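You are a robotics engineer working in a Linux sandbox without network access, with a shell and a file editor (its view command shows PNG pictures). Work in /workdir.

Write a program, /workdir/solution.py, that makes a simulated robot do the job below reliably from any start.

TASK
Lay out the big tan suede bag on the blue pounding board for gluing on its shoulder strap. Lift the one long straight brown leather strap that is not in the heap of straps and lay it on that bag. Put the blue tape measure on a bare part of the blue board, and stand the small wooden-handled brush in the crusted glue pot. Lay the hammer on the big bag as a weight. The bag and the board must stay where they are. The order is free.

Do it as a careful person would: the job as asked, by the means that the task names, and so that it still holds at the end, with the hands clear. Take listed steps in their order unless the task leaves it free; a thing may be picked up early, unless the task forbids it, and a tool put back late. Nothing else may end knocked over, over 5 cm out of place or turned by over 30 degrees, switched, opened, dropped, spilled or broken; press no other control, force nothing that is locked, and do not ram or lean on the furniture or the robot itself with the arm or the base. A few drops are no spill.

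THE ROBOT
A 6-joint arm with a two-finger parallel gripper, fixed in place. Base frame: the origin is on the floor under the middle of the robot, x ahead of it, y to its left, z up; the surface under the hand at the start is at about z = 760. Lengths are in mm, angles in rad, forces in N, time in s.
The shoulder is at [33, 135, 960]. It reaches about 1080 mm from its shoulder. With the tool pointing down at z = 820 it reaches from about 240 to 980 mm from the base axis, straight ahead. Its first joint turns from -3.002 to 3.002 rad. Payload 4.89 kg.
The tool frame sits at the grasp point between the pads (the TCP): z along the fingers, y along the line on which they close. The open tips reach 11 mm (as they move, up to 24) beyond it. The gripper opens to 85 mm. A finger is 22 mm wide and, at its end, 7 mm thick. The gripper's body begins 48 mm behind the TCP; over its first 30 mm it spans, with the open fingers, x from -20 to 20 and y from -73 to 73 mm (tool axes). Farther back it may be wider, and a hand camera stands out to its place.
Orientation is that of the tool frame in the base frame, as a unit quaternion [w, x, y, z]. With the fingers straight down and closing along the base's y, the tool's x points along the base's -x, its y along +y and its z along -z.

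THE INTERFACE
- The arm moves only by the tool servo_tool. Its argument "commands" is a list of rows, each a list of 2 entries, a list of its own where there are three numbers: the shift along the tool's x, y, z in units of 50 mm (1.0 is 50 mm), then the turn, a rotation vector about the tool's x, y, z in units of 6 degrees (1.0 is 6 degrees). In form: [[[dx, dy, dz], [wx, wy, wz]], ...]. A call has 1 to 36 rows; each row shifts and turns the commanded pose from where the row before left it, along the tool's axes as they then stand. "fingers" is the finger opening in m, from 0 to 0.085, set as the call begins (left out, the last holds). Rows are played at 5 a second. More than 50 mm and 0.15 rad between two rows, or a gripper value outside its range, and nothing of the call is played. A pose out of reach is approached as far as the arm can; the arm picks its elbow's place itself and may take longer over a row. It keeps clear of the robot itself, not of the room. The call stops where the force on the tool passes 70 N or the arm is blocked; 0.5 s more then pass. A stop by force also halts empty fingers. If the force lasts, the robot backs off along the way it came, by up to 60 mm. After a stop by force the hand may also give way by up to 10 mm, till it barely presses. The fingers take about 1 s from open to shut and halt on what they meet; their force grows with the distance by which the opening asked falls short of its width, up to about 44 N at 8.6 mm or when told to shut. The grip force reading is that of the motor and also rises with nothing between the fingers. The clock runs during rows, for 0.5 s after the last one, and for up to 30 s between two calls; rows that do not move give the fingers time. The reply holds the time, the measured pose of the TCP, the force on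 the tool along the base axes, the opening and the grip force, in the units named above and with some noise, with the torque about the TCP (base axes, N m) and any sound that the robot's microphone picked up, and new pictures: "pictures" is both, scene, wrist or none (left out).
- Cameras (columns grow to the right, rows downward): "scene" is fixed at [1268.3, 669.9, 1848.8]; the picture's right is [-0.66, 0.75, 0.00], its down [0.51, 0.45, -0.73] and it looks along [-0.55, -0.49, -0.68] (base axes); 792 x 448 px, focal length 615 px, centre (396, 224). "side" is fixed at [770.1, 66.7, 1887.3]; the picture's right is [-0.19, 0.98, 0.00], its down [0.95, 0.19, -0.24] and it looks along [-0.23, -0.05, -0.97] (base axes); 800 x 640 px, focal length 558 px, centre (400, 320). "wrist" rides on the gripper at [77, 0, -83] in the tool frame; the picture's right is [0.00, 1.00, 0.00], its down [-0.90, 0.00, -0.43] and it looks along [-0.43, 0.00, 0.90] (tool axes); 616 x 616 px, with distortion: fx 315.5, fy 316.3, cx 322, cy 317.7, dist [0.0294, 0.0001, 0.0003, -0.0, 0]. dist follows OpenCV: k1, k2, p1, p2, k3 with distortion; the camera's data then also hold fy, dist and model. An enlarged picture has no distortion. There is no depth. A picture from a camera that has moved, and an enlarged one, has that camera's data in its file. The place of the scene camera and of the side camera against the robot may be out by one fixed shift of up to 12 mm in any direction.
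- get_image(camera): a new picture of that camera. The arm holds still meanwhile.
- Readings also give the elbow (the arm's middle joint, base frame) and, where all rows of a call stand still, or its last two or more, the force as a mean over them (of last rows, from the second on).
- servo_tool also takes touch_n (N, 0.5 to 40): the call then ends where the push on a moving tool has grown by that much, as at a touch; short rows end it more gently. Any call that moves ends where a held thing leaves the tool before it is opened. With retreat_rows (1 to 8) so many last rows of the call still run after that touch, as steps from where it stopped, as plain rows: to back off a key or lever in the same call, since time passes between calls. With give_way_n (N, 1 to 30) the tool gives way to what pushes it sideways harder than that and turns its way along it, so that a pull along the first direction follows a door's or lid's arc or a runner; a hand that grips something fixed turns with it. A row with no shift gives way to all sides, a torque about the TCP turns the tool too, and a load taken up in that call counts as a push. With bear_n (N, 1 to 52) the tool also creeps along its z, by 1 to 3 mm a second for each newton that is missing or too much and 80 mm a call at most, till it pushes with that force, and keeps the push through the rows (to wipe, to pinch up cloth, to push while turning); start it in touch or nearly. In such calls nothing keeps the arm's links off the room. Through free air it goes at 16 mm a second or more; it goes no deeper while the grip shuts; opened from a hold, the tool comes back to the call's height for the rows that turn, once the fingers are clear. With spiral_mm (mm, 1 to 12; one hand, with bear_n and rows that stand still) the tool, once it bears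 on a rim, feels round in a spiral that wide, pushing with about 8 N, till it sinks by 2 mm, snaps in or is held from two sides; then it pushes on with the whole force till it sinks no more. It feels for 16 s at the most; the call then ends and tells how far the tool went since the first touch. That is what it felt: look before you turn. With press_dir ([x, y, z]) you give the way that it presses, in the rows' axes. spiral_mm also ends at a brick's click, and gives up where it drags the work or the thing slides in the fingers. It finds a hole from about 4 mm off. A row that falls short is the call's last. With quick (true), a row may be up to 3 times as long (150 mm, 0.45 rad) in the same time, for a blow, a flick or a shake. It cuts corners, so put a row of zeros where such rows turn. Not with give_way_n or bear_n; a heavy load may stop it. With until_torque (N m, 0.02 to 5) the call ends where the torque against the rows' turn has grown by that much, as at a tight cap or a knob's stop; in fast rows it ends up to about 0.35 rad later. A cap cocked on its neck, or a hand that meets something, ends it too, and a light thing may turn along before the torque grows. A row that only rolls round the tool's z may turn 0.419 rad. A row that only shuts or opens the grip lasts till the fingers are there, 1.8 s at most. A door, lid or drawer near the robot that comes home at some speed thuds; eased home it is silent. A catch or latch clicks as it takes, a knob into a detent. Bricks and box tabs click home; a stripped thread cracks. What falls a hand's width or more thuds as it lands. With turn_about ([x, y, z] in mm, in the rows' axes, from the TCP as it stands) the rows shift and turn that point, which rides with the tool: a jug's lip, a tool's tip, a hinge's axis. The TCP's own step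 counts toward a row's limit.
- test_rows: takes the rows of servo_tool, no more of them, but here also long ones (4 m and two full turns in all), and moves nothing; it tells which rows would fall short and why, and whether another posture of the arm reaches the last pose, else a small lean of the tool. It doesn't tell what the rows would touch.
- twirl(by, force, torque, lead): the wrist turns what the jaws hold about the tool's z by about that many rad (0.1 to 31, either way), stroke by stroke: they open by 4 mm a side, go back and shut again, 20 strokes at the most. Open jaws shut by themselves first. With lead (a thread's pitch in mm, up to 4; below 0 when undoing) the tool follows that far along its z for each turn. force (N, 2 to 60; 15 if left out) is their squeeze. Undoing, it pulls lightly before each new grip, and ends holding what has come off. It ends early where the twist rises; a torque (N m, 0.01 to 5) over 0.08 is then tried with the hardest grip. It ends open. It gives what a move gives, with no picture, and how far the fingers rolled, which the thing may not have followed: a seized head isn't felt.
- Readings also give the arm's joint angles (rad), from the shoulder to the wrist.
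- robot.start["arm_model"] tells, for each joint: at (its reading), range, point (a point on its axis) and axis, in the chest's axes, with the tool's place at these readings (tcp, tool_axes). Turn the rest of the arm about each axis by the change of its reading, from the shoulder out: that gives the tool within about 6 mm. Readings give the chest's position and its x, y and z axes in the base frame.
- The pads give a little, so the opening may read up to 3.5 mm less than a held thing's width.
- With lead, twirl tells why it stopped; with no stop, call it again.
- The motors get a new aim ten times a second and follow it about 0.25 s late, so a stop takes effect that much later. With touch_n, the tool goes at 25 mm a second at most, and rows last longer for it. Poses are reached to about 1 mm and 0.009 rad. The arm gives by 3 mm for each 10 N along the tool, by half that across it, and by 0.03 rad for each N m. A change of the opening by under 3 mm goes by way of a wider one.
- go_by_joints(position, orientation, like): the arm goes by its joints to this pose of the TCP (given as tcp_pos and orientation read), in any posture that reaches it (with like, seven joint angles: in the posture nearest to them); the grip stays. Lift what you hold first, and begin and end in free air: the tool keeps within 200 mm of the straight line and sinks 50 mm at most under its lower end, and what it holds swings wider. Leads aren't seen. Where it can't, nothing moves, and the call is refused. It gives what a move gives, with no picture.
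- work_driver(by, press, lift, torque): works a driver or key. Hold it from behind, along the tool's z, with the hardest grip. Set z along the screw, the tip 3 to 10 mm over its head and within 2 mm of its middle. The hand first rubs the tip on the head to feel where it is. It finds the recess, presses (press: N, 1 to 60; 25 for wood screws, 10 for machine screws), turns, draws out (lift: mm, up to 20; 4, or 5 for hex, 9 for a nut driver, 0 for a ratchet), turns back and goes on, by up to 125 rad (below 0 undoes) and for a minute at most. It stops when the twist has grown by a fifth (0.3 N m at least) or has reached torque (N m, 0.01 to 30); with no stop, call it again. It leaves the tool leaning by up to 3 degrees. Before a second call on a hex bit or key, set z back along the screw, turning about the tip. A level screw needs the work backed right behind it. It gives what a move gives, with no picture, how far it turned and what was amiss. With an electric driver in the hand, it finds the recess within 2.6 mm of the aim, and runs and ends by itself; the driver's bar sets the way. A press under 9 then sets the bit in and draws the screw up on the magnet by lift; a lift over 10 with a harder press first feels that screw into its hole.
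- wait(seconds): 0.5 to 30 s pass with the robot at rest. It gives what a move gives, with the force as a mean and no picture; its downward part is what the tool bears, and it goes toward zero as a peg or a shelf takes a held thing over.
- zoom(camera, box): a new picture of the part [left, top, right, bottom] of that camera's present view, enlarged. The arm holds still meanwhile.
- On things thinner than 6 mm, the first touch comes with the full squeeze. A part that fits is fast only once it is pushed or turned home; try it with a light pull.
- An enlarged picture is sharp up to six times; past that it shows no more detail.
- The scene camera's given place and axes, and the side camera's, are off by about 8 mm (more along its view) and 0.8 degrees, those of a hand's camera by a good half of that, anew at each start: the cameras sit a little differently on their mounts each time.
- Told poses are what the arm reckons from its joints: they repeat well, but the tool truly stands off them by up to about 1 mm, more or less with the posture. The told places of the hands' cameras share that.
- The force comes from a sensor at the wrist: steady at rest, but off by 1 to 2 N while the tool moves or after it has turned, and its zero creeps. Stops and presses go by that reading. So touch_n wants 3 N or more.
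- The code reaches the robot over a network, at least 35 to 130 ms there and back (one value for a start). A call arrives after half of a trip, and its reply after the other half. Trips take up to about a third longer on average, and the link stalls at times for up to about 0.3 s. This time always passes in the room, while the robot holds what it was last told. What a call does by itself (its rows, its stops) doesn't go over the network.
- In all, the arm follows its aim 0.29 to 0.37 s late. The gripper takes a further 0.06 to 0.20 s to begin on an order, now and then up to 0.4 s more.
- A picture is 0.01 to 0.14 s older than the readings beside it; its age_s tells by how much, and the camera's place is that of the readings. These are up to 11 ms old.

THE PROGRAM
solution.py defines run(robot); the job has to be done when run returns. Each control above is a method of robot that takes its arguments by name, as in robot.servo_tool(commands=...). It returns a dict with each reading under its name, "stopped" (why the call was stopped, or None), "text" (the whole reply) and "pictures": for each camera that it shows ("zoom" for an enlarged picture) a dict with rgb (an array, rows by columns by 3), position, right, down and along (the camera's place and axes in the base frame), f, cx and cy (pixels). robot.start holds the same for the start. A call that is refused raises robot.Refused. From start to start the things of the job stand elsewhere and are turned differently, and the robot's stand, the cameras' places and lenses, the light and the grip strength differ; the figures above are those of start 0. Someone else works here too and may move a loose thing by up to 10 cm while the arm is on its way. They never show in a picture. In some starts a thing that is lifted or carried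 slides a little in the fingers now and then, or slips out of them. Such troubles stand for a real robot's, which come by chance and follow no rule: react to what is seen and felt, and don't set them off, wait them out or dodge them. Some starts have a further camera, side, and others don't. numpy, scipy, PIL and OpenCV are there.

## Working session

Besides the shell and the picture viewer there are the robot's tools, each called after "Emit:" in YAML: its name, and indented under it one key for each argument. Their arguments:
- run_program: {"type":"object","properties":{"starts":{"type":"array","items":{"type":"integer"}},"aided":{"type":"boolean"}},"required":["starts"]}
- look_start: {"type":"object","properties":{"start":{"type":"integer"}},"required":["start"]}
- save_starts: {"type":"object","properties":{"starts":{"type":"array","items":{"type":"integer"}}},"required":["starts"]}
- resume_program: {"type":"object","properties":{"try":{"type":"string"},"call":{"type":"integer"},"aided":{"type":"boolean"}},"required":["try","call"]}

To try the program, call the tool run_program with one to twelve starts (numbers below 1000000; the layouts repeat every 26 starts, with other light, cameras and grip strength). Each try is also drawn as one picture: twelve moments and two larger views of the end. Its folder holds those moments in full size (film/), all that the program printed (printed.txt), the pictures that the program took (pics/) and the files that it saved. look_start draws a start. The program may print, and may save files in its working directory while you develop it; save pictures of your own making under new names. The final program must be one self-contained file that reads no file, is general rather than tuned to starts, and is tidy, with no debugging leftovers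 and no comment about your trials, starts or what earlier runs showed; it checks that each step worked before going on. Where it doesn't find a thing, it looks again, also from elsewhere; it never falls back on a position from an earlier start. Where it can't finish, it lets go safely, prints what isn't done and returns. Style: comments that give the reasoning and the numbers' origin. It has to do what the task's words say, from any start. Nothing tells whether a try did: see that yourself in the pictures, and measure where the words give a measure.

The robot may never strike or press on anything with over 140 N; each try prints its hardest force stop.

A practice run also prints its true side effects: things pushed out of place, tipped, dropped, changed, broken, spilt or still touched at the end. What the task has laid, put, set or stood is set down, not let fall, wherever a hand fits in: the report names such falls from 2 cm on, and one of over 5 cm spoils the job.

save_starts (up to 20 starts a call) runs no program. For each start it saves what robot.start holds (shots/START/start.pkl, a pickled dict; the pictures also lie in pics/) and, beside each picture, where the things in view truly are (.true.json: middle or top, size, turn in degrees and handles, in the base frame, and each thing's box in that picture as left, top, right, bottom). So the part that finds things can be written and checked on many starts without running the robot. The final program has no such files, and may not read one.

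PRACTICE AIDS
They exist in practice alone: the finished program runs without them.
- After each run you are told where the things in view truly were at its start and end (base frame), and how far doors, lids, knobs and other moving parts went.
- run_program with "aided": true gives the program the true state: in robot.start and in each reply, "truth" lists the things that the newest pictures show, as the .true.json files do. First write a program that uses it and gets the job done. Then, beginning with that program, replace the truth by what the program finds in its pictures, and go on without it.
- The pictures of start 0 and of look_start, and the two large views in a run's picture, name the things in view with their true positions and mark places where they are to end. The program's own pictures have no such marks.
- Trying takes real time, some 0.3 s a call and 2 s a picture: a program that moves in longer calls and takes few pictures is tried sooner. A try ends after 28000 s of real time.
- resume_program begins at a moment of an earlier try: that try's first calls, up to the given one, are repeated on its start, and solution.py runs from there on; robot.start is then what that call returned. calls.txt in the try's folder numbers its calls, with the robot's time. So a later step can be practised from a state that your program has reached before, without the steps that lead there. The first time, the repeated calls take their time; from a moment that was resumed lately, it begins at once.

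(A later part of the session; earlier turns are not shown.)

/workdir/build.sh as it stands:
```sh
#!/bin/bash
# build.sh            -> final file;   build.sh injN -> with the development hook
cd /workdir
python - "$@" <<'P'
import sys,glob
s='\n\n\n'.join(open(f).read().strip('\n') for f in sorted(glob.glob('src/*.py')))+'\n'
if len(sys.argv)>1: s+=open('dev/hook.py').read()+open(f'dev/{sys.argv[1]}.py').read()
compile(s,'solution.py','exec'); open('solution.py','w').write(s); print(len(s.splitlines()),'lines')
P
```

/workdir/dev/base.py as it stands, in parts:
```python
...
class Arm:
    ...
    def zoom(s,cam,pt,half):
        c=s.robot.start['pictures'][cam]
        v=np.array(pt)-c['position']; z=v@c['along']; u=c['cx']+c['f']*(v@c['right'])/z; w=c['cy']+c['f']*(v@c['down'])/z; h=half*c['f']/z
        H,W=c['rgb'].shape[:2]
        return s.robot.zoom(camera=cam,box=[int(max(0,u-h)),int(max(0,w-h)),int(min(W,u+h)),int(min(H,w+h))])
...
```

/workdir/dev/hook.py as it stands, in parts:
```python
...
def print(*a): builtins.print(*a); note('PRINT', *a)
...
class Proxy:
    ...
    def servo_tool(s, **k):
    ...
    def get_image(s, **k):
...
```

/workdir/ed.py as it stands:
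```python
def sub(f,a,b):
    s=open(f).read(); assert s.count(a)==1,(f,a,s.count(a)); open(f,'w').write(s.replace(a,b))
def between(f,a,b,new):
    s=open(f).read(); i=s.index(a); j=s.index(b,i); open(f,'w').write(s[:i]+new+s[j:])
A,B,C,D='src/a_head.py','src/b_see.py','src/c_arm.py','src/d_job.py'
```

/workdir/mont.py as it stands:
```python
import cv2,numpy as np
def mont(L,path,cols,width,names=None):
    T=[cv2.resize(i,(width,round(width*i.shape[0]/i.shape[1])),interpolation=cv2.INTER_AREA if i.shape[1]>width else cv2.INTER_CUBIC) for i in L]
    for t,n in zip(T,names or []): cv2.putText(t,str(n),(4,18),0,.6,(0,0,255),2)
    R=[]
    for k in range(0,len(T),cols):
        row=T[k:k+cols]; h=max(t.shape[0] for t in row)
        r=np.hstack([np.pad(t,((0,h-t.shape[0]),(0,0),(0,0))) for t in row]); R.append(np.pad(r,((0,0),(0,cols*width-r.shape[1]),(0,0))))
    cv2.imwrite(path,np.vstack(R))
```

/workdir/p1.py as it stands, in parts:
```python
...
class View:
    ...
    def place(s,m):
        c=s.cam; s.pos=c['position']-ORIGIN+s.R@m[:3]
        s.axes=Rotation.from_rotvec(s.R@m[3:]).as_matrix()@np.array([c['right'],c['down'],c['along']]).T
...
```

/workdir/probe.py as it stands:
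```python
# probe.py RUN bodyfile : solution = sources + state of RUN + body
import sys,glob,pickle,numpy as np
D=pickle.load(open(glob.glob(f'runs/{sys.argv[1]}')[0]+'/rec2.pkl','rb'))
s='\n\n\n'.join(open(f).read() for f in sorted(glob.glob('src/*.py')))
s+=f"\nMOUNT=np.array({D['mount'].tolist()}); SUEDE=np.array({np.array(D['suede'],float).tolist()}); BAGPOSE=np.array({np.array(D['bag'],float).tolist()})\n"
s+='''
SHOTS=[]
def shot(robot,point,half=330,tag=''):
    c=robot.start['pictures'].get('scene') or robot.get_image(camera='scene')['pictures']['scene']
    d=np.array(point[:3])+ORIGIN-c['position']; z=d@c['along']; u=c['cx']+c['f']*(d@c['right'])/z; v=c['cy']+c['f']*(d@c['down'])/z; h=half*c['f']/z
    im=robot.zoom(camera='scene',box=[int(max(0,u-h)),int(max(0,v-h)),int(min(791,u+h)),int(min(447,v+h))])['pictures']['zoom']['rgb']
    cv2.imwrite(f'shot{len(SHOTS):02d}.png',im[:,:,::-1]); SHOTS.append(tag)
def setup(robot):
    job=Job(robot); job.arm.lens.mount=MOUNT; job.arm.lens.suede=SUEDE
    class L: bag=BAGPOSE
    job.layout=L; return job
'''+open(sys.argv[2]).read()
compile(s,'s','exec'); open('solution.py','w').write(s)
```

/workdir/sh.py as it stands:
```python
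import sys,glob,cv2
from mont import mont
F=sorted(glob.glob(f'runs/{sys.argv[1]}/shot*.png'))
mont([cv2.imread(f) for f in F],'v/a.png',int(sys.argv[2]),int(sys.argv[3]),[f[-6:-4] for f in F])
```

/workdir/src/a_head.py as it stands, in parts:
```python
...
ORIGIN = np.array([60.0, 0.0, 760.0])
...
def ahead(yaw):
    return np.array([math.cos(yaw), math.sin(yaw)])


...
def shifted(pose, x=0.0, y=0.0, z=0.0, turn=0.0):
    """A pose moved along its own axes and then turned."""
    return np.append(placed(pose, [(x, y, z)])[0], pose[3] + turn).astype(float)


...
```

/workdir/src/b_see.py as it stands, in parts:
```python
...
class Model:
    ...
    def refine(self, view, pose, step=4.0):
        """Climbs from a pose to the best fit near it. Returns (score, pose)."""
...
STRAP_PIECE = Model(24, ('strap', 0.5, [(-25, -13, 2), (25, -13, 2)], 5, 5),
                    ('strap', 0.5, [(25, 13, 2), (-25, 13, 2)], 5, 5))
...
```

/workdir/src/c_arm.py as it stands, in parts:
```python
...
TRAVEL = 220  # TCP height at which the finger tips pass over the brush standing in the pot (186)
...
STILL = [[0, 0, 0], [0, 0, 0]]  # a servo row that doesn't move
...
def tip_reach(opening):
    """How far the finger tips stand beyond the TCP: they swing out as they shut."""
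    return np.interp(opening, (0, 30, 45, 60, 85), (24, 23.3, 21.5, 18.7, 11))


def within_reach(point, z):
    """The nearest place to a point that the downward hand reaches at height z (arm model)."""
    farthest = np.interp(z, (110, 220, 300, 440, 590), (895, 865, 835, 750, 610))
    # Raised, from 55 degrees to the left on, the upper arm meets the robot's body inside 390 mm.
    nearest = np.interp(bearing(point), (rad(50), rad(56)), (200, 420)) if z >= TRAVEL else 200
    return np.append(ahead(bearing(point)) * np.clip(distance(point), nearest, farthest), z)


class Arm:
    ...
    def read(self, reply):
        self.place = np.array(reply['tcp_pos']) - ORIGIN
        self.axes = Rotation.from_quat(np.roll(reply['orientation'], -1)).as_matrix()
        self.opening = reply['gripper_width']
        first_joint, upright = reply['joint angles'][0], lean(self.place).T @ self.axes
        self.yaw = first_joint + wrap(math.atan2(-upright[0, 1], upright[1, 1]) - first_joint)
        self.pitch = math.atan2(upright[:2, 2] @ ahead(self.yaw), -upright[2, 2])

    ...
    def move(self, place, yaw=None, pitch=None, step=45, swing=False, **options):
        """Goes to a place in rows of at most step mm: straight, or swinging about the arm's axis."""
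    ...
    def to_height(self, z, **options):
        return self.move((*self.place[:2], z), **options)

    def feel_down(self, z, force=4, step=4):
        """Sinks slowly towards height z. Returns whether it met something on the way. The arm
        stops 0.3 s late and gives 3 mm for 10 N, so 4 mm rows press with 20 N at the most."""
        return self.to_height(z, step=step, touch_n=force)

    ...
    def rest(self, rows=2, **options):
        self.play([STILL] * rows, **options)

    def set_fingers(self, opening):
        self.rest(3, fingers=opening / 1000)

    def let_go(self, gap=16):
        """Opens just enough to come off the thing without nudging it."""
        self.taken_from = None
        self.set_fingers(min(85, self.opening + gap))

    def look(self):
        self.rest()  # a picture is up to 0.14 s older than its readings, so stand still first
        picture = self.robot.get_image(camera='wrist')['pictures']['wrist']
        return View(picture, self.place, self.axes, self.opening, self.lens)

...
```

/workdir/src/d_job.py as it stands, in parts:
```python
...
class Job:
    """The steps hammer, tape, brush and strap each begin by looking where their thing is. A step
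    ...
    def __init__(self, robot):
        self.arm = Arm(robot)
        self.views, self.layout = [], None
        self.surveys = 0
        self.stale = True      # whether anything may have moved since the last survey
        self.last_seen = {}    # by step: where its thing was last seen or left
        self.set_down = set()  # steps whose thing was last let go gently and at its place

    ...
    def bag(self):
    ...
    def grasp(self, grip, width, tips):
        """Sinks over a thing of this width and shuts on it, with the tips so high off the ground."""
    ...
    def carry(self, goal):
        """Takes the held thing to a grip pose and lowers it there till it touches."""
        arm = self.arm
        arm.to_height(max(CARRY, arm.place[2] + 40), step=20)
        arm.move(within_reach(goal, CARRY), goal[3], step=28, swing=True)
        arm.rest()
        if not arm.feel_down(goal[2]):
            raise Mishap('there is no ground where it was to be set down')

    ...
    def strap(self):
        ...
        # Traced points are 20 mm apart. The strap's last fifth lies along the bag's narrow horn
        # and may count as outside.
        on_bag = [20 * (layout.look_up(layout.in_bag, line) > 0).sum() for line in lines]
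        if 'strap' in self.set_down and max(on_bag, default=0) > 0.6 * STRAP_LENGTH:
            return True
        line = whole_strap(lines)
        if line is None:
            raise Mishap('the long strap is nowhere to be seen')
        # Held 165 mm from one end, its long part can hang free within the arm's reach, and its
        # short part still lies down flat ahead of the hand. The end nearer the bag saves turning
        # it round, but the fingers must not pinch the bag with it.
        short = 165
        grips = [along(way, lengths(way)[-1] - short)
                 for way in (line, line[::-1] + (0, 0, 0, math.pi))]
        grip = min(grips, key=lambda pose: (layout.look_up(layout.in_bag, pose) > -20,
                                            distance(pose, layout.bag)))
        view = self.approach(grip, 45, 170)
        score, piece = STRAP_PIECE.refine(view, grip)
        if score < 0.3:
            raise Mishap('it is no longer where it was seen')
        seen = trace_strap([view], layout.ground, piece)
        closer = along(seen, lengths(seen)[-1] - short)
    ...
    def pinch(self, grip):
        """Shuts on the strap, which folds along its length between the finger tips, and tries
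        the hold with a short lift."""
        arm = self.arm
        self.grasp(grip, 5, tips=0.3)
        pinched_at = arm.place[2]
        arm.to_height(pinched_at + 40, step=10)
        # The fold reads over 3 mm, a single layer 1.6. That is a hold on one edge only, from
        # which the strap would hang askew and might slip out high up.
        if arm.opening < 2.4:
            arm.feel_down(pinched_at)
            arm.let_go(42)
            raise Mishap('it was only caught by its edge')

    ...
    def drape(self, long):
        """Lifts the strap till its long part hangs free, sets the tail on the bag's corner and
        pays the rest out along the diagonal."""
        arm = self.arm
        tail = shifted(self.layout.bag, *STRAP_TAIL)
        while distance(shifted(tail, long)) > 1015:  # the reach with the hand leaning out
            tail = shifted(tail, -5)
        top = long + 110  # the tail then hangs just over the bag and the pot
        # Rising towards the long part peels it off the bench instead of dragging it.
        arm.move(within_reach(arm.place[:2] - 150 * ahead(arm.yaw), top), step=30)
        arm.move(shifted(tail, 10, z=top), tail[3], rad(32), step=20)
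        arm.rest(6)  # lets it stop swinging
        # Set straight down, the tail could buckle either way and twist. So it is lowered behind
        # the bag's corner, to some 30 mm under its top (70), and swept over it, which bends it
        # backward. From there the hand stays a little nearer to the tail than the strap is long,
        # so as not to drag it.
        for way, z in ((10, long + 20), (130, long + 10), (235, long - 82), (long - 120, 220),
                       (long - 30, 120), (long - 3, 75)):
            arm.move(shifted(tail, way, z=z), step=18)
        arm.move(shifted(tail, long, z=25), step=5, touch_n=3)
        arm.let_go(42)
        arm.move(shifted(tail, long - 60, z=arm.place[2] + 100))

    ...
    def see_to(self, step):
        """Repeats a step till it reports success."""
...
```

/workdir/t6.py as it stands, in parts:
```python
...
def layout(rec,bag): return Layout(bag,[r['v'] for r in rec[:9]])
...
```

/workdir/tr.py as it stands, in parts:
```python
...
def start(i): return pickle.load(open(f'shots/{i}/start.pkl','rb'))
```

View /workdir/v/a.png

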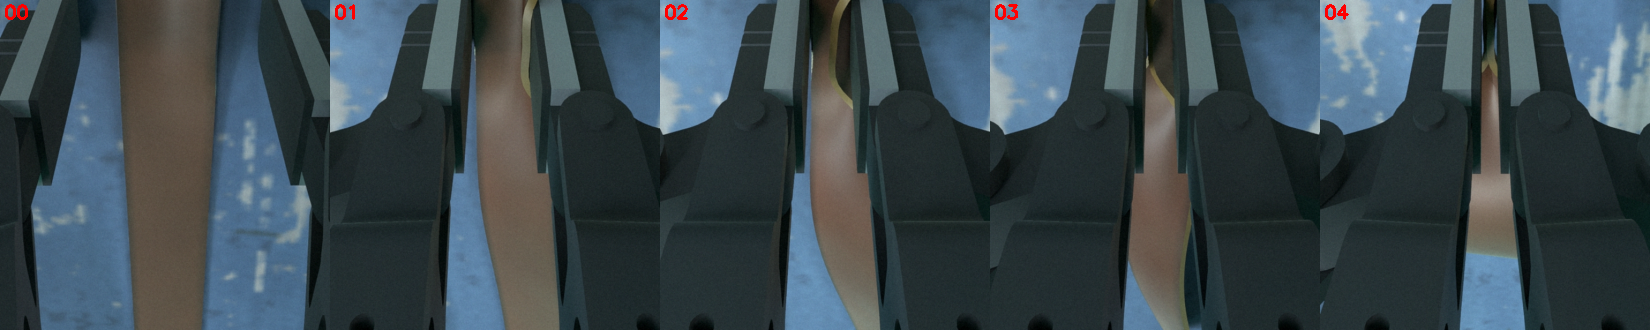

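```bash
cd /workdir && cat > dev/q2.py <<'E'
def truth(robot):
    T={t['name']:t for t in robot.get_image(camera='wrist').get('truth') or []}; s=T.get('long shoulder strap',{})
    c=[v for k,v in s.items() if 'corner' in k]; return np.array(c[0])-ORIGIN if c else None
def run(robot):
    job=setup(robot); arm=job.arm
    job.layout.ground=staticmethod(lambda p: np.zeros(np.asarray(p).shape[:-1]))
    base=np.array((*arm.place[:2],0,arm.yaw)); k=0
    for back,tips,two in CASES:
        grip=shifted(base,-back); arm.move((*grip[:2],120),grip[3],fingers=0.045)
        view=arm.look(); sc,piece=STRAP_PIECE.refine(view,grip)
        d=(piece[:2]-grip[:2])@ahead(piece[3]); g=shifted(piece,-d); base=shifted(g,back)
        reach=tip_reach(arm.opening)
        arm.move((*g[:2],reach+12),g[3],step=25); arm.feel_down(reach-5,step=2); ground=arm.place[2]-reach
        arm.to_height(arm.place[2]+5); arm.to_height(ground+tips+tip_reach(5)); z0=arm.place[2]
        if two: arm.set_fingers(two)
        w0=arm.opening
        im=robot.zoom(camera='wrist',box=[242,370,402,530])['pictures']['zoom']['rgb']; cv2.imwrite(f'shot{k:02d}.png',im[:,:,::-1]); k+=1
        t=robot.servo_tool(commands=[STILL]*3,fingers=0.0); arm.read(t); w1=arm.opening; z1=arm.place[2]; f1=t['ft_force'][2]; st=t['stopped']
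        out=''
        try: arm.to_height(z1+40,step=10); w2=arm.opening; arm.rest(5); w3=arm.opening
        except Mishap as m: out=str(m)[:40]; w2=w3=arm.opening
        print(f'{back} tips {tips} two {two} sc {sc:.2f} ground {ground:.1f} z {z0:.1f}->{z1:.1f} F {f1} w {w0} {w1} {w2} {w3}',out,(st or '')[:40])
        with suppress(Mishap): arm.feel_down(z0+3)
        arm.let_go(42); arm.to_height(70)
E
cat dev/q2.py > dev/q2r.py; echo "CASES=[(0,.3,16),(0,.3,16),(0,.3,16),(40,.3,16),(80,.3,16),(120,.3,16),(160,.3,16),(0,.3,16),(0,.8,16),(0,.8,16),(0,-.3,16),(0,-.3,16),(0,.3,0),(0,.3,0),(0,.3,22),(0,.3,22)]" >> dev/q2r.py; python probe.py 052_start456613 dev/q2r.py
```

```text
(no output)
```

Emit:
resume_program:
  try: "044_start456613"
  call: 187

```text
start 456613: the program ran to its end; ended at 700 s after 238 calls; force stops 0; side effects: none; picture: runs/055_start456613/film.png
truly, at the start (base frame, mm): long shoulder strap middle [400.0, -51.0, 761.0], its own corners [[379.0, 269.0, 761.0], [395.0, -371.0, 761.0], [421.0, -370.0, 761.0], [405.0, 269.0, 761.0]], 100% lying open; suede shoulder bag middle [754.0, 312.0, 788.0]; tape measure middle [294.0, 113.0, 793.0], turned 58.0 degrees; pounding board top [825.0, 235.0, 770.0], turned -87.0 degrees; glue brush middle [527.0, -167.0, 763.0], turned 124.0 degrees; crusted glue pot middle [476.0, -441.0, 801.0], turned 34.0 degrees; cobbler's hammer middle [685.0, -308.0, 774.0], turned -90.0 degrees
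truly, at the end (base frame, mm): long shoulder strap middle [366.0, -41.0, 763.0], its own corners [[345.0, 278.0, 761.0], [364.0, -361.0, 761.0], [390.0, -360.0, 761.0], [371.0, 278.0, 761.0]], 100% lying open; suede shoulder bag middle [754.0, 312.0, 786.0]; tape measure middle [655.0, 25.0, 803.0], turned 0.0 degrees; pounding board top [825.0, 235.0, 770.0], turned -87.0 degrees; glue brush middle [501.0, -406.0, 868.0], turned -127.0 degrees; crusted glue pot middle [481.0, -432.0, 801.0], turned 32.0 degrees; cobbler's hammer middle [846.0, 148.0, 793.0], turned -57.0 degrees
0 tips 0.3 two 16 sc 0.82 ground 0.3 z 24.7->25.4 F 1.7 w 15.7 4.3 4.3 4.3  
0 tips 0.3 two 16 sc 0.35 ground 0.4 z 24.2->24.4 F -0.3 w 16.0 4.0 4.0 4.0  
0 tips 0.3 two 16 sc 0.30 ground 0.2 z 24.6->24.6 F -0.1 w 16.0 3.6 3.6 3.6  
40 tips 0.3 two 16 sc 0.61 ground 0.3 z 23.9->24.0 F -0.6 w 16.4 4.0 4.0 4.0  
80 tips 0.3 two 16 sc 0.67 ground 0.4 z 24.5->24.5 F -0.1 w 16.4 4.3 4.3 4.3  
120 tips 0.3 two 16 sc 0.64 ground 0.2 z 24.9->24.8 F 0.1 w 14.8 4.0 4.0 4.0  
160 tips 0.3 two 16 sc 0.56 ground 0.3 z 24.9->24.8 F -0.5 w 16.7 5.2 5.2 5.2  
0 tips 0.3 two 16 sc 0.28 ground 0.2 z 24.1->24.3 F -0.3 w 16.0 3.6 3.6 3.6  
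0 tips 0.8 two 16 sc 0.31 ground 0.3 z 24.6->25.2 F 0.2 w 16.4 2.9 2.9 2.9  
0 tips 0.8 two 16 sc 0.21 ground 0.1 z 24.7->25.0 F 0.0 w 13.1 4.0 3.6 3.6  
0 tips -0.3 two 16 sc 0.20 ground 0.3 z 23.6->24.1 F 3.5 w 14.0 3.2 3.2 3.2  
0 tips -0.3 two 16 sc 0.21 ground 0.2 z 24.2->24.1 F -0.1 w 14.4 3.2 3.2 3.2  
0 tips 0.3 two 0 sc 0.22 ground 0.1 z 23.6->24.1 F 0.8 w 44.8 3.2 3.2 3.2  
0 tips 0.3 two 0 sc 0.21 ground 0.2 z 24.0->24.5 F -0.3 w 44.8 3.2 3.2 3.2  
0 tips 0.3 two 22 sc 0.37 ground 0.2 z 25.0->24.4 F -0.2 w 22.0 4.0 4.0 4.0  
0 tips 0.3 two 22 sc 0.17 ground 0.3 z 24.7->24.9 F 0.3 w 22.0 3.2 3.2 3.2
```

```bash
cd /workdir && python sh.py 055_start456613 8 200; grep -n "STRAP_PIECE" -B2 -A12 src/b_see.py | sed -n 1,90p
```

```text
239-STRAP_LENGTH = 640
240-# A short piece of the strap, given by its two edges alone.
241:STRAP_PIECE = Model(24, ('strap', 0.5, [(-25, -13, 2), (25, -13, 2)], 5, 5),
242-                    ('strap', 0.5, [(25, 13, 2), (-25, 13, 2)], 5, 5))
243-
244-
245-def stripe(views, material, pose, steps, half_width):
246-    """How much more the pose's x axis looks like the material than its two sides do, at each
247-    of the steps along it and in the view that shows this best."""
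248-    points = placed(pose, grid(steps, half_width * np.array([-0.4, 0.4, -1.6, 1.6]), [0]))
249-    like = np.array([view.shows(material, points).reshape(-1, 4) for view in views])
250-    return np.nan_to_num(like @ (0.5, 0.5, -0.5, -0.5)).max(0)
251-
252-
253-def stripe_end(views, material, pose, length, half_width):
--
268-            poses = np.c_[placed(line[-1], steps), line[-1][3] + turns]
269-            poses[:, 2] = ground(poses)
270:            scores = np.max([STRAP_PIECE.score(view, poses) for view in views], 0)
271-            if scores.max() > 0.3:
272-                line.append(poses[(scores - 0.3 * np.abs(turns)).argmax()])
273-                good = len(line)
274-            else:
275-                line.append(shifted(line[-1], 20))
276-        last = shifted(line[good - 1], -15)
277-        end = shifted(last, stripe_end(views, 'strap', last, 80, 13))
278-        halves.append(np.array(line[:good - 1] + [end]))
279-    return np.r_[halves[1][:0:-1] - (0, 0, 0, math.pi), halves[0]]
280-
281-
282-def lengths(line):
```

View /workdir/v/a.png

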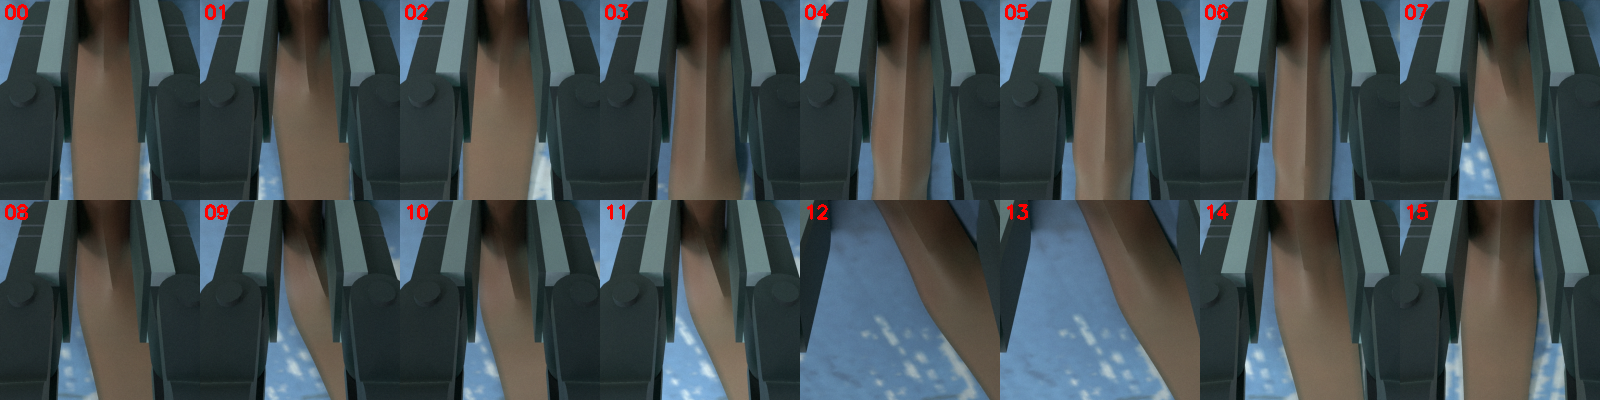

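```bash
cd /workdir && python - <<'E'
from ed import *
sub(D,'''        self.surveys = 0
''','''        self.surveys = self.pinches = 0
''')
sub(D,'''        # Held 165 mm from one end, its long part can hang free within the arm's reach, and its
        # short part still lies down flat ahead of the hand. The end nearer the bag saves turning
        # it round, but the fingers must not pinch the bag with it.
        short = 165
''','''        # Held 165 mm from one end, its long part can hang free within the arm's reach, and its
        # short part still lies down flat ahead of the hand. A bad pinch leaves a crease some
        # 50 mm long that would fold the same way again, so the next one is made beside it.
        short = (165, 215, 120)[self.pinches % 3]
        # The end nearer the bag saves turning it round, but the fingers must not pinch the bag.
''')
sub(D,'''        arm = self.arm
        self.grasp(grip, 5, tips=0.3)
''','''        arm = self.arm
        self.pinches += 1
        self.grasp(grip, 5, tips=0.3)
''')
sub(D,'''        # The fold reads over 3 mm, a single layer 1.6. That is a hold on one edge only, from
        # which the strap would hang askew and might slip out high up.
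''','''        # The fold reads 3 mm or more, a single layer 1.6. That is a hold on one edge only, from
        # which the strap would hang askew and come down beside its line.
''')
E
cat > dev/inj3.py <<'E'
def plan_injection(robot): return {}
def _run(robot):
    job=Job(robot); job.see_to(job.bag)
    job.pinches=1+int(abs(robot.start['pictures']['scene']['position'][0])*10)%2 if FIRST is None else FIRST
    print('short',(165,215,120)[job.pinches]); print(job.see_to(job.strap))
FIRST=1
E
./build.sh inj3
```

```text
1104 lines
```

Emit:
run_program:
  starts: [26001,26010,26016,26019,26040,26015]
  aided: true

```text
start 26001: the program ran to its end; ended at 133 s after 85 calls; force stops 0; side effects: none; picture: runs/056_start26001/film.png
truly, at the start (base frame, mm): long shoulder strap middle [400.0, -51.0, 761.0], its own corners [[379.0, 269.0, 761.0], [395.0, -371.0, 761.0], [421.0, -370.0, 761.0], [405.0, 269.0, 761.0]], 100% lying open; suede shoulder bag middle [754.0, 312.0, 788.0]; tape measure middle [294.0, 113.0, 793.0], turned 58.0 degrees; pounding board top [825.0, 235.0, 770.0], turned -87.0 degrees; glue brush middle [527.0, -167.0, 763.0], turned 124.0 degrees; crusted glue pot middle [476.0, -441.0, 801.0], turned 34.0 degrees; cobbler's hammer middle [685.0, -308.0, 774.0], turned -90.0 degrees
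truly, at the end (base frame, mm): long shoulder strap middle [803.0, 314.0, 804.0], its own corners [[864.0, 389.0, 781.0], [560.0, 166.0, 841.0], [574.0, 145.0, 836.0], [875.0, 366.0, 777.0]], 100% lying open; suede shoulder bag middle [754.0, 312.0, 788.0]; tape measure middle [294.0, 113.0, 793.0], turned 58.0 degrees; pounding board top [825.0, 235.0, 770.0], turned -87.0 degrees; glue brush middle [527.0, -167.0, 763.0], turned 124.0 degrees; crusted glue pot middle [476.0, -441.0, 801.0], turned 34.0 degrees; cobbler's hammer middle [685.0, -308.0, 774.0], turned -90.0 degrees
short 215
True

start 26010: the program ran to its end; ended at 415 s after 308 calls; force stops 0; side effects: none; picture: runs/056_start26010/film.png
truly, at the start (base frame, mm): long shoulder strap middle [400.0, 48.0, 761.0], its own corners [[379.0, 367.0, 761.0], [396.0, -273.0, 761.0], [422.0, -272.0, 761.0], [405.0, 368.0, 761.0]], 100% lying open; suede shoulder bag middle [754.0, 412.0, 788.0]; tape measure middle [448.0, 84.0, 793.0], turned -102.0 degrees; pounding board top [825.0, 335.0, 770.0], turned -87.0 degrees; glue brush middle [533.0, -15.0, 763.0], turned 163.0 degrees; crusted glue pot middle [478.0, -309.0, 801.0], turned 51.0 degrees; cobbler's hammer middle [685.0, -208.0, 774.0], turned -90.0 degrees
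truly, at the end (base frame, mm): long shoulder strap middle [810.0, 405.0, 805.0], its own corners [[916.0, 564.0, 823.0], [551.0, 262.0, 845.0], [563.0, 241.0, 835.0], [908.0, 561.0, 798.0]], 66% lying open; suede shoulder bag middle [754.0, 412.0, 788.0]; tape measure middle [447.0, 82.0, 793.0], turned -100.0 degrees; pounding board top [825.0, 335.0, 770.0], turned -87.0 degrees; glue brush middle [533.0, -15.0, 763.0], turned 163.0 degrees; crusted glue pot middle [478.0, -309.0, 801.0], turned 51.0 degrees; cobbler's hammer middle [685.0, -208.0, 774.0], turned -90.0 degrees; blue pounding board middle [825.0, 335.0, 765.0], turned -87.0 degrees; front D-ring middle [819.0, 453.0, 784.0], turned 74.0 degrees; back D-ring middle [955.0, 414.0, 772.0], turned -106.0 degrees
short 215
strap: the long strap is nowhere to be seen
strap: the long strap is nowhere to be seen
strap: the long strap is nowhere to be seen
strap: the long strap is nowhere to be seen
strap: the long strap is nowhere to be seen
strap: the long strap is nowhere to be seen
strap: the long strap is nowhere to be seen
strap: the long strap is nowhere to be seen
False

start 26016: the program ran to its end; ended at 137 s after 85 calls; force stops 0; side effects: none; picture: runs/056_start26016/film.png
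truly, at the start (base frame, mm): long shoulder strap middle [350.0, -101.0, 761.0], its own corners [[329.0, 219.0, 761.0], [345.0, -421.0, 761.0], [371.0, -420.0, 761.0], [355.0, 219.0, 761.0]], 100% lying open; suede shoulder bag middle [704.0, 262.0, 788.0]; tape measure middle [450.0, -20.0, 793.0], turned -90.0 degrees; pounding board top [775.0, 185.0, 770.0], turned -87.0 degrees; glue brush middle [460.0, -163.0, 763.0], turned -90.0 degrees; crusted glue pot middle [500.0, -350.0, 801.0], turned -90.0 degrees; cobbler's hammer middle [635.0, -358.0, 774.0], turned -90.0 degrees; blue pounding board middle [775.0, 185.0, 765.0], turned -87.0 degrees
truly, at the end (base frame, mm): long shoulder strap middle [747.0, 253.0, 807.0], its own corners [[875.0, 370.0, 784.0], [494.0, 89.0, 837.0], [508.0, 68.0, 832.0], [887.0, 348.0, 778.0]], 100% lying open; suede shoulder bag middle [704.0, 262.0, 788.0]; tape measure middle [450.0, -20.0, 793.0], turned -90.0 degrees; pounding board top [775.0, 185.0, 770.0], turned -87.0 degrees; glue brush middle [460.0, -163.0, 763.0], turned -90.0 degrees; crusted glue pot middle [500.0, -350.0, 801.0], turned -90.0 degrees; cobbler's hammer middle [635.0, -358.0, 774.0], turned -90.0 degrees
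short 215
True

start 26019: the program ran to its end; ended at 134 s after 85 calls; force stops 0; side effects: none; picture: runs/056_start26019/film.png
truly, at the start (base frame, mm): long shoulder strap middle [400.0, -251.0, 761.0], its own corners [[379.0, 69.0, 761.0], [395.0, -571.0, 761.0], [421.0, -570.0, 761.0], [405.0, 69.0, 761.0]], 100% lying open; suede shoulder bag middle [754.0, 112.0, 788.0]; tape measure middle [445.0, 40.0, 793.0], turned 107.0 degrees; pounding board top [825.0, 35.0, 770.0], turned -87.0 degrees; glue brush middle [290.0, -231.0, 763.0], turned 84.0 degrees; crusted glue pot middle [488.0, -687.0, 801.0], turned 120.0 degrees; cobbler's hammer middle [685.0, -508.0, 774.0], turned -90.0 degrees; front D-ring middle [819.0, 153.0, 786.0], turned 74.0 degrees
truly, at the end (base frame, mm): long shoulder strap middle [799.0, 107.0, 803.0], its own corners [[851.0, 164.0, 785.0], [562.0, -42.0, 839.0], [576.0, -64.0, 834.0], [866.0, 142.0, 784.0]], 93% lying open; suede shoulder bag middle [754.0, 112.0, 788.0]; tape measure middle [445.0, 40.0, 793.0], turned 107.0 degrees; pounding board top [825.0, 35.0, 770.0], turned -87.0 degrees; glue brush middle [290.0, -231.0, 763.0], turned 84.0 degrees; crusted glue pot middle [488.0, -687.0, 801.0], turned 120.0 degrees; cobbler's hammer middle [685.0, -508.0, 774.0], turned -90.0 degrees
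short 215
True

start 26040: the program ran to its end; ended at 406 s after 302 calls; force stops 0; side effects: none; picture: runs/056_start26040/film.png
truly, at the start (base frame, mm): long shoulder strap middle [248.0, 318.0, 761.0], its own corners [[7.0, 529.0, 761.0], [470.0, 87.0, 761.0], [488.0, 106.0, 761.0], [25.0, 548.0, 761.0]], 100% lying open; suede shoulder bag middle [242.0, 825.0, 788.0]; tape measure middle [111.0, 539.0, 793.0], turned -90.0 degrees; pounding board top [346.0, 820.0, 770.0], turned -42.0 degrees; glue brush middle [519.0, 189.0, 763.0], turned 42.0 degrees; crusted glue pot middle [656.0, 72.0, 801.0], turned 141.0 degrees; cobbler's hammer middle [632.0, 338.0, 774.0], turned -45.0 degrees
truly, at the end (base frame, mm): long shoulder strap middle [225.0, 385.0, 773.0], its own corners [[1.0, 508.0, 786.0], [407.0, 180.0, 786.0], [408.0, 181.0, 760.0], [1.0, 509.0, 760.0]], 32% lying open; suede shoulder bag middle [242.0, 825.0, 788.0]; tape measure middle [111.0, 539.0, 793.0], turned -90.0 degrees; pounding board top [346.0, 820.0, 770.0], turned -42.0 degrees; glue brush middle [519.0, 189.0, 763.0], turned 42.0 degrees; crusted glue pot middle [656.0, 72.0, 801.0], turned 141.0 degrees; cobbler's hammer middle [632.0, 338.0, 774.0], turned -45.0 degrees; blue pounding board middle [346.0, 820.0, 765.0], turned -42.0 degrees; front D-ring middle [259.0, 899.0, 786.0], turned 119.0 degrees; back D-ring middle [383.0, 968.0, 772.0], turned -61.0 degrees
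short 215
strap: the arm didn't reach its goal
strap: the long strap is nowhere to be seen
strap: the long strap is nowhere to be seen
strap: the long strap is nowhere to be seen
strap: the long strap is nowhere to be seen
strap: the long strap is nowhere to be seen
strap: the long strap is nowhere to be seen
strap: the long strap is nowhere to be seen
strap: the long strap is nowhere to be seen
False

start 26015: the program ran to its end; ended at 424 s after 308 calls; force stops 0; side effects: none; picture: runs/056_start26015/film.png
truly, at the start (base frame, mm): long shoulder strap middle [400.0, -51.0, 761.0], its own corners [[379.0, 269.0, 761.0], [395.0, -371.0, 761.0], [421.0, -370.0, 761.0], [405.0, 269.0, 761.0]], 100% lying open; suede shoulder bag middle [754.0, 312.0, 788.0]; tape measure middle [459.0, 233.0, 793.0], turned -160.0 degrees; pounding board top [825.0, 235.0, 770.0], turned -87.0 degrees; glue brush middle [302.0, -139.0, 763.0], turned 117.0 degrees; crusted glue pot middle [550.0, -300.0, 801.0], turned -90.0 degrees; cobbler's hammer middle [685.0, -308.0, 774.0], turned -90.0 degrees
truly, at the end (base frame, mm): long shoulder strap middle [803.0, 295.0, 805.0], its own corners [[954.0, 474.0, 817.0], [544.0, 137.0, 832.0], [559.0, 117.0, 825.0], [945.0, 473.0, 793.0]], 68% lying open; suede shoulder bag middle [753.0, 313.0, 788.0]; tape measure middle [459.0, 233.0, 793.0], turned -160.0 degrees; pounding board top [825.0, 235.0, 770.0], turned -87.0 degrees; glue brush middle [302.0, -139.0, 763.0], turned 117.0 degrees; crusted glue pot middle [550.0, -300.0, 801.0], turned -90.0 degrees; cobbler's hammer middle [685.0, -308.0, 774.0], turned -90.0 degrees; front D-ring middle [814.0, 342.0, 783.0], turned 81.0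 degrees; blue pounding board middle [825.0, 235.0, 765.0], turned -87.0 degrees; back D-ring middle [954.0, 316.0, 772.0], turned -105.0 degrees
short 215
strap: the long strap is nowhere to be seen
strap: the long strap is nowhere to be seen
strap: the long strap is nowhere to be seen
strap: the long strap is nowhere to be seen
strap: the long strap is nowhere to be seen
strap: the long strap is nowhere to be seen
strap: the long strap is nowhere to be seen
strap: the long strap is nowhere to be seen
False
```

```bash
cd /workdir && python - <<'E'
from ed import *
sub(D,"(165, 215, 120)[self.pinches % 3]","(165, 120)[self.pinches % 2]")
sub(D,'''        arm.move(within_reach(arm.place[:2] - 150 * ahead(arm.yaw), top), step=30)
''','''        start = np.append(arm.place, arm.yaw)
        for back, z in ((50, TRAVEL), (150, top)):
            arm.move(within_reach(shifted(start, -back), z), step=30)
''')
E
cat > dev/inj3.py <<'E'
def plan_injection(robot): return {}
def _run(robot):
    global TRIES
    TRIES=3
    job=Job(robot); job.see_to(job.bag)
    job.pinches=1
    print(job.see_to(job.strap))
E
./build.sh inj3
```

```text
1107 lines
```

Emit:
run_program:
  starts: [26001,26010,26016,26019,26040,26015]
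  aided: true

```text
start 26001: the program ran to its end; ended at 137 s after 86 calls; force stops 0; side effects: none; picture: runs/057_start26001/film.png
truly, at the start (base frame, mm): long shoulder strap middle [400.0, -51.0, 761.0], its own corners [[379.0, 269.0, 761.0], [395.0, -371.0, 761.0], [421.0, -370.0, 761.0], [405.0, 269.0, 761.0]], 100% lying open; suede shoulder bag middle [754.0, 312.0, 788.0]; tape measure middle [294.0, 113.0, 793.0], turned 58.0 degrees; pounding board top [825.0, 235.0, 770.0], turned -87.0 degrees; glue brush middle [527.0, -167.0, 763.0], turned 124.0 degrees; crusted glue pot middle [476.0, -441.0, 801.0], turned 34.0 degrees; cobbler's hammer middle [685.0, -308.0, 774.0], turned -90.0 degrees
truly, at the end (base frame, mm): long shoulder strap middle [798.0, 323.0, 797.0], its own corners [[1047.0, 519.0, 781.0], [537.0, 145.0, 839.0], [552.0, 124.0, 834.0], [1061.0, 499.0, 773.0]], 100% lying open; suede shoulder bag middle [749.0, 316.0, 788.0]; tape measure middle [294.0, 113.0, 793.0], turned 58.0 degrees; pounding board top [825.0, 235.0, 770.0], turned -87.0 degrees; glue brush middle [527.0, -167.0, 763.0], turned 124.0 degrees; crusted glue pot middle [476.0, -441.0, 801.0], turned 34.0 degrees; cobbler's hammer middle [685.0, -308.0, 774.0], turned -90.0 degrees
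True

start 26010: the program ran to its end; ended at 191 s after 127 calls; force stops 0; side effects: none; picture: runs/057_start26010/film.png
truly, at the start (base frame, mm): long shoulder strap middle [400.0, 48.0, 761.0], its own corners [[379.0, 367.0, 761.0], [396.0, -273.0, 761.0], [422.0, -272.0, 761.0], [405.0, 368.0, 761.0]], 100% lying open; suede shoulder bag middle [754.0, 412.0, 788.0]; tape measure middle [448.0, 84.0, 793.0], turned -102.0 degrees; pounding board top [825.0, 335.0, 770.0], turned -87.0 degrees; glue brush middle [533.0, -15.0, 763.0], turned 163.0 degrees; crusted glue pot middle [478.0, -309.0, 801.0], turned 51.0 degrees; cobbler's hammer middle [685.0, -208.0, 774.0], turned -90.0 degrees
truly, at the end (base frame, mm): long shoulder strap middle [795.0, 420.0, 798.0], its own corners [[1061.0, 594.0, 780.0], [522.0, 262.0, 844.0], [536.0, 240.0, 838.0], [1073.0, 572.0, 773.0]], 100% lying open; suede shoulder bag middle [754.0, 412.0, 788.0]; tape measure middle [448.0, 84.0, 793.0], turned -102.0 degrees; pounding board top [825.0, 335.0, 770.0], turned -87.0 degrees; glue brush middle [533.0, -15.0, 763.0], turned 163.0 degrees; crusted glue pot middle [478.0, -309.0, 801.0], turned 51.0 degrees; cobbler's hammer middle [685.0, -208.0, 774.0], turned -90.0 degrees
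strap: stopped in row 3: the held thing left the tool; the commanded pose is now the measured one
True

start 26016: the program ran to its end; ended at 141 s after 86 calls; force stops 0; side effects: none; picture: runs/057_start26016/film.png
truly, at the start (base frame, mm): long shoulder strap middle [350.0, -101.0, 761.0], its own corners [[329.0, 219.0, 761.0], [345.0, -421.0, 761.0], [371.0, -420.0, 761.0], [355.0, 219.0, 761.0]], 100% lying open; suede shoulder bag middle [704.0, 262.0, 788.0]; tape measure middle [450.0, -20.0, 793.0], turned -90.0 degrees; pounding board top [775.0, 185.0, 770.0], turned -87.0 degrees; glue brush middle [460.0, -163.0, 763.0], turned -90.0 degrees; crusted glue pot middle [500.0, -350.0, 801.0], turned -90.0 degrees; cobbler's hammer middle [635.0, -358.0, 774.0], turned -90.0 degrees; blue pounding board middle [775.0, 185.0, 765.0], turned -87.0 degrees
truly, at the end (base frame, mm): long shoulder strap middle [752.0, 268.0, 797.0], its own corners [[1000.0, 466.0, 784.0], [491.0, 92.0, 838.0], [505.0, 71.0, 833.0], [1015.0, 446.0, 778.0]], 100% lying open; suede shoulder bag middle [704.0, 262.0, 788.0]; tape measure middle [450.0, -20.0, 793.0], turned -90.0 degrees; pounding board top [775.0, 185.0, 770.0], turned -87.0 degrees; glue brush middle [460.0, -163.0, 763.0], turned -90.0 degrees; crusted glue pot middle [500.0, -350.0, 801.0], turned -90.0 degrees; cobbler's hammer middle [635.0, -358.0, 774.0], turned -90.0 degrees
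True

start 26019: the program ran to its end; ended at 140 s after 86 calls; force stops 0; side effects: none; picture: runs/057_start26019/film.png
truly, at the start (base frame, mm): long shoulder strap middle [400.0, -251.0, 761.0], its own corners [[379.0, 69.0, 761.0], [395.0, -571.0, 761.0], [421.0, -570.0, 761.0], [405.0, 69.0, 761.0]], 100% lying open; suede shoulder bag middle [754.0, 112.0, 788.0]; tape measure middle [445.0, 40.0, 793.0], turned 107.0 degrees; pounding board top [825.0, 35.0, 770.0], turned -87.0 degrees; glue brush middle [290.0, -231.0, 763.0], turned 84.0 degrees; crusted glue pot middle [488.0, -687.0, 801.0], turned 120.0 degrees; cobbler's hammer middle [685.0, -508.0, 774.0], turned -90.0 degrees; front D-ring middle [819.0, 153.0, 786.0], turned 74.0 degrees
truly, at the end (base frame, mm): long shoulder strap middle [802.0, 114.0, 797.0], its own corners [[1055.0, 305.0, 782.0], [538.0, -61.0, 836.0], [553.0, -82.0, 831.0], [1069.0, 284.0, 775.0]], 100% lying open; suede shoulder bag middle [754.0, 112.0, 788.0]; tape measure middle [445.0, 40.0, 793.0], turned 107.0 degrees; pounding board top [825.0, 35.0, 770.0], turned -87.0 degrees; glue brush middle [290.0, -231.0, 763.0], turned 84.0 degrees; crusted glue pot middle [488.0, -687.0, 801.0], turned 120.0 degrees; cobbler's hammer middle [685.0, -508.0, 774.0], turned -90.0 degrees
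True

start 26040: the program ran to its end; ended at 134 s after 86 calls; force stops 0; side effects: none; picture: runs/057_start26040/film.png
truly, at the start (base frame, mm): long shoulder strap middle [248.0, 318.0, 761.0], its own corners [[7.0, 529.0, 761.0], [470.0, 87.0, 761.0], [488.0, 106.0, 761.0], [25.0, 548.0, 761.0]], 100% lying open; suede shoulder bag middle [242.0, 825.0, 788.0]; tape measure middle [111.0, 539.0, 793.0], turned -90.0 degrees; pounding board top [346.0, 820.0, 770.0], turned -42.0 degrees; glue brush middle [519.0, 189.0, 763.0], turned 42.0 degrees; crusted glue pot middle [656.0, 72.0, 801.0], turned 141.0 degrees; cobbler's hammer middle [632.0, 338.0, 774.0], turned -45.0 degrees
truly, at the end (base frame, mm): long shoulder strap middle [258.0, 806.0, 799.0], its own corners [[307.0, 1120.0, 788.0], [178.0, 507.0, 804.0], [202.0, 502.0, 798.0], [332.0, 1114.0, 783.0]], 100% lying open; suede shoulder bag middle [242.0, 825.0, 788.0]; tape measure middle [111.0, 539.0, 793.0], turned -90.0 degrees; pounding board top [346.0, 820.0, 770.0], turned -42.0 degrees; glue brush middle [519.0, 189.0, 763.0], turned 42.0 degrees; crusted glue pot middle [656.0, 72.0, 801.0], turned 141.0 degrees; cobbler's hammer middle [632.0, 338.0, 774.0], turned -45.0 degrees
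True

start 26015: the program ran to its end; ended at 133 s after 86 calls; force stops 0; side effects: none; picture: runs/057_start26015/film.png
truly, at the start (base frame, mm): long shoulder strap middle [400.0, -51.0, 761.0], its own corners [[379.0, 269.0, 761.0], [395.0, -371.0, 761.0], [421.0, -370.0, 761.0], [405.0, 269.0, 761.0]], 100% lying open; suede shoulder bag middle [754.0, 312.0, 788.0]; tape measure middle [459.0, 233.0, 793.0], turned -160.0 degrees; pounding board top [825.0, 235.0, 770.0], turned -87.0 degrees; glue brush middle [302.0, -139.0, 763.0], turned 117.0 degrees; crusted glue pot middle [550.0, -300.0, 801.0], turned -90.0 degrees; cobbler's hammer middle [685.0, -308.0, 774.0], turned -90.0 degrees
truly, at the end (base frame, mm): long shoulder strap middle [808.0, 313.0, 796.0], its own corners [[1053.0, 515.0, 782.0], [552.0, 128.0, 833.0], [568.0, 108.0, 828.0], [1068.0, 494.0, 777.0]], 100% lying open; suede shoulder bag middle [754.0, 312.0, 788.0]; tape measure middle [459.0, 233.0, 793.0], turned -160.0 degrees; pounding board top [825.0, 235.0, 770.0], turned -87.0 degrees; glue brush middle [302.0, -139.0, 763.0], turned 117.0 degrees; crusted glue pot middle [550.0, -300.0, 801.0], turned -90.0 degrees; cobbler's hammer middle [685.0, -308.0, 774.0], turned -90.0 degrees
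True
```

```bash
cd /workdir && for r in 26001 26010 26016 26019 26040 26015; do echo == $r; grep -B4 -A3 "fingers': 0.0}" runs/057_start$r/log.txt | grep rows | cut -c1-140 | sed 's/Tq \[[^]]*\]//'; done | head -64
```

```text
== 26001
  34 rows7 [337.3 149.1  21.9] F [0.3, -0.3, 1.3]  w 45.1 t 51.0 {'touch_n': 4} stopped in row 7: the force on the too
  35 rows1 [337.  148.8  27. ] F [-0.1, -0.3, -0.9]  w 45.1 t 51.9  
  36 rows1 [337.2 148.8  25. ] F [-0.2, -0.5, -0.6]  w 45.1 t 52.8  
  37 rows3 [337.1 148.7  24.6] F [0.1, 0.0, 0.0]  w 15.6 t 54.6 {'fingers': 0.016} 
  38 rows3 [337.1 148.7  24.7] F [0.4, 0.0, -0.3]  w 4.0 t 60.7 {'fingers': 0.0} 
  39 rows4 [336.8 148.8  64.4] F [-0.3, 0.1, -1.9]  w 4.0 t 62.2  
  40 rows6 [338.9  99.3 219.7] F [0.3, 0.1, -1.4]  w 4.0 t 64.1  
  41 rows15 [344.2  -3.2 628.6] F [0.0, 0.0, -1.3]  w 4.0 t 67.7  
== 26010
  34 rows7 [335.2 246.3  21.6] F [0.4, 0.2, 0.8]  w 45.3 t 49.8 {'touch_n': 4} stopped in row 6: the force on the tool
  35 rows1 [334.9 246.2  27.1] F [0.0, -0.4, -0.2]  w 45.3 t 50.8  
  36 rows1 [335.1 246.4  23.7] F [0.4, 0.0, 0.4]  w 45.3 t 51.7  
  37 rows3 [334.8 246.5  25.3] F [-0.8, -0.1, 4.3]  w 21.7 t 54.1 {'fingers': 0.016} 
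  38 rows3 [335.  246.1  25.7] F [0.3, 0.4, 3.3]  w 0.0 t 56.4 {'fingers': 0.0} stopped in row 3: the held thing left
  39 rows3 [334.8 245.9  26.2] F [-0.5, -0.3, 1.6]  w 16.1 t 58.1 {'fingers': 0.016} 
  40 rows7 [334.9 245.8 219.8] F [0.5, 0.2, 0.0]  w 16.1 t 60.5  
  81 rows7 [349.9 200.4  21.9] F [-0.1, -0.4, 0.9]  w 45.3 t 118.8 {'touch_n': 4} stopped in row 7: the force on the to
  82 rows1 [349.9 200.6  26.8] F [0.5, -0.1, -0.3]  w 45.3 t 119.8  
  83 rows1 [349.7 200.5  25. ] F [0.5, 0.2, 0.0]  w 45.3 t 120.7  
  84 rows3 [350.2 200.5  25.6] F [0.0, 0.3, 2.9]  w 16.4 t 123.2 {'fingers': 0.016} 
  85 rows3 [350.2 200.5  25.7] F [0.5, -0.2, 2.1]  w 3.1 t 125.6 {'fingers': 0.0} 
  86 rows4 [349.6 200.3  64.9] F [0.2, 0.0, -0.5]  w 3.1 t 127.1  
  87 rows6 [347.6 151.1 219.6] F [0.5, -0.4, -1.4]  w 3.1 t 129.1  
  88 rows13 [345.7  50.4 584.7] F [-0.1, -0.1, -0.4]  w 3.1 t 132.4  
== 26016
  34 rows7 [287.6  99.   21.6] F [0.5, 0.7, 1.1]  w 45.1 t 54.1 {'touch_n': 4} stopped in row 7: the force on the tool 
  35 rows1 [287.6  99.3  27. ] F [-0.1, 0.2, -0.2]  w 45.1 t 55.0  
  36 rows1 [287.5  98.8  23.7] F [-0.3, 0.2, -0.2]  w 45.1 t 56.0  
  37 rows3 [287.6  99.1  24.6] F [0.2, -0.2, 0.4]  w 14.7 t 57.9 {'fingers': 0.016} 
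  38 rows3 [287.6  99.1  24.3] F [0.4, 0.4, 2.1]  w 3.5 t 64.0 {'fingers': 0.0} 
  39 rows4 [287.3  98.7  64.3] F [0.0, 0.6, -0.1]  w 3.5 t 65.5  
  40 rows6 [290.9  49.4 219.6] F [0.5, 0.4, -0.7]  w 3.5 t 67.4  
  41 rows15 [298.9 -49.8 630.2] F [0.0, 0.3, -0.5]  w 3.5 t 71.2  
== 26019
  34 rows7 [335.3 -55.1  21.8] F [0.4, 0.0, 0.3]  w 45.2 t 52.3 {'touch_n': 4} stopped in row 6: the force on the tool 
  35 rows1 [334.9 -55.   26.7] F [-0.1, 0.0, -0.2]  w 45.2 t 53.2  
  36 rows1 [335.2 -54.9  24.7] F [0.1, 0.1, 0.0]  w 45.2 t 54.2  
  37 rows3 [335.3 -55.   25. ] F [-0.1, -0.2, 2.5]  w 15.2 t 56.3 {'fingers': 0.016} 
  38 rows3 [335.3 -55.   24.8] F [-0.2, -0.1, 3.4]  w 6.4 t 62.4 {'fingers': 0.0} 
  39 rows4 [334.8 -54.8  64.8] F [-0.3, -0.2, -0.5]  w 6.4 t 63.9  
  40 rows6 [ 337.4 -103.8  220.5] F [-0.4, 0.4, -0.8]  w 3.2 t 65.9  
  41 rows15 [ 336.9 -205.4  629.6] F [-0.1, 0.1, -0.8]  w 3.2 t 69.6  
== 26040
  34 rows7 [ 44.9 456.3  21.9] F [-0.1, -0.1, 0.4]  w 45.2 t 50.9 {'touch_n': 4} stopped in row 6: the force on the to
  35 rows1 [ 44.9 456.4  26.6] F [0.1, 0.5, -0.3]  w 45.2 t 51.8  
  36 rows1 [ 44.9 456.3  24.6] F [-0.2, 0.3, 0.1]  w 45.2 t 52.6  
  37 rows3 [ 45.  456.3  25.1] F [0.2, 0.3, 0.3]  w 14.5 t 54.8 {'fingers': 0.016} 
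  38 rows3 [ 45.  456.4  25. ] F [0.1, -0.3, 0.5]  w 3.6 t 60.8 {'fingers': 0.0} 
  39 rows4 [ 44.9 456.   65. ] F [0.0, 0.5, -0.2]  w 3.6 t 62.3  
  40 rows6 [ 80.9 422.5 219.6] F [0.2, -0.6, -1.1]  w 3.6 t 64.2  
  41 rows15 [168.2 387.3 630.6] F [0.4, -0.2, -0.8]  w 3.6 t 67.9  
== 26015
  34 rows7 [338.4 148.3  21.8] F [0.0, -0.1, 0.8]  w 45.1 t 50.5 {'touch_n': 4} stopped in row 7: the force on the too
  35 rows1 [338.  148.2  26.5] F [0.1, -0.5, -0.7]  w 45.1 t 51.4  
  36 rows1 [338.1 148.2  24.9] F [0.3, -0.1, -0.5]  w 45.1 t 52.3  
  37 rows3 [338.1 148.3  25.3] F [-0.2, -0.1, 1.6]  w 17.5 t 54.2 {'fingers': 0.016} 
  38 rows3 [338.  148.3  25.2] F [0.0, -0.1, 0.1]  w 3.1 t 56.7 {'fingers': 0.0} 
  39 rows4 [337.6 148.1  64.8] F [0.0, -0.6, -1.0]  w 3.1 t 58.2  
  40 rows6 [338.9  98.6 220.5] F [0.0, 0.0, -0.8]  w 3.1 t 60.2  
  41 rows15 [342.9  -2.3 629.3] F [0.8, 0.1, -1.2]  w 3.1 t 63.9  
```

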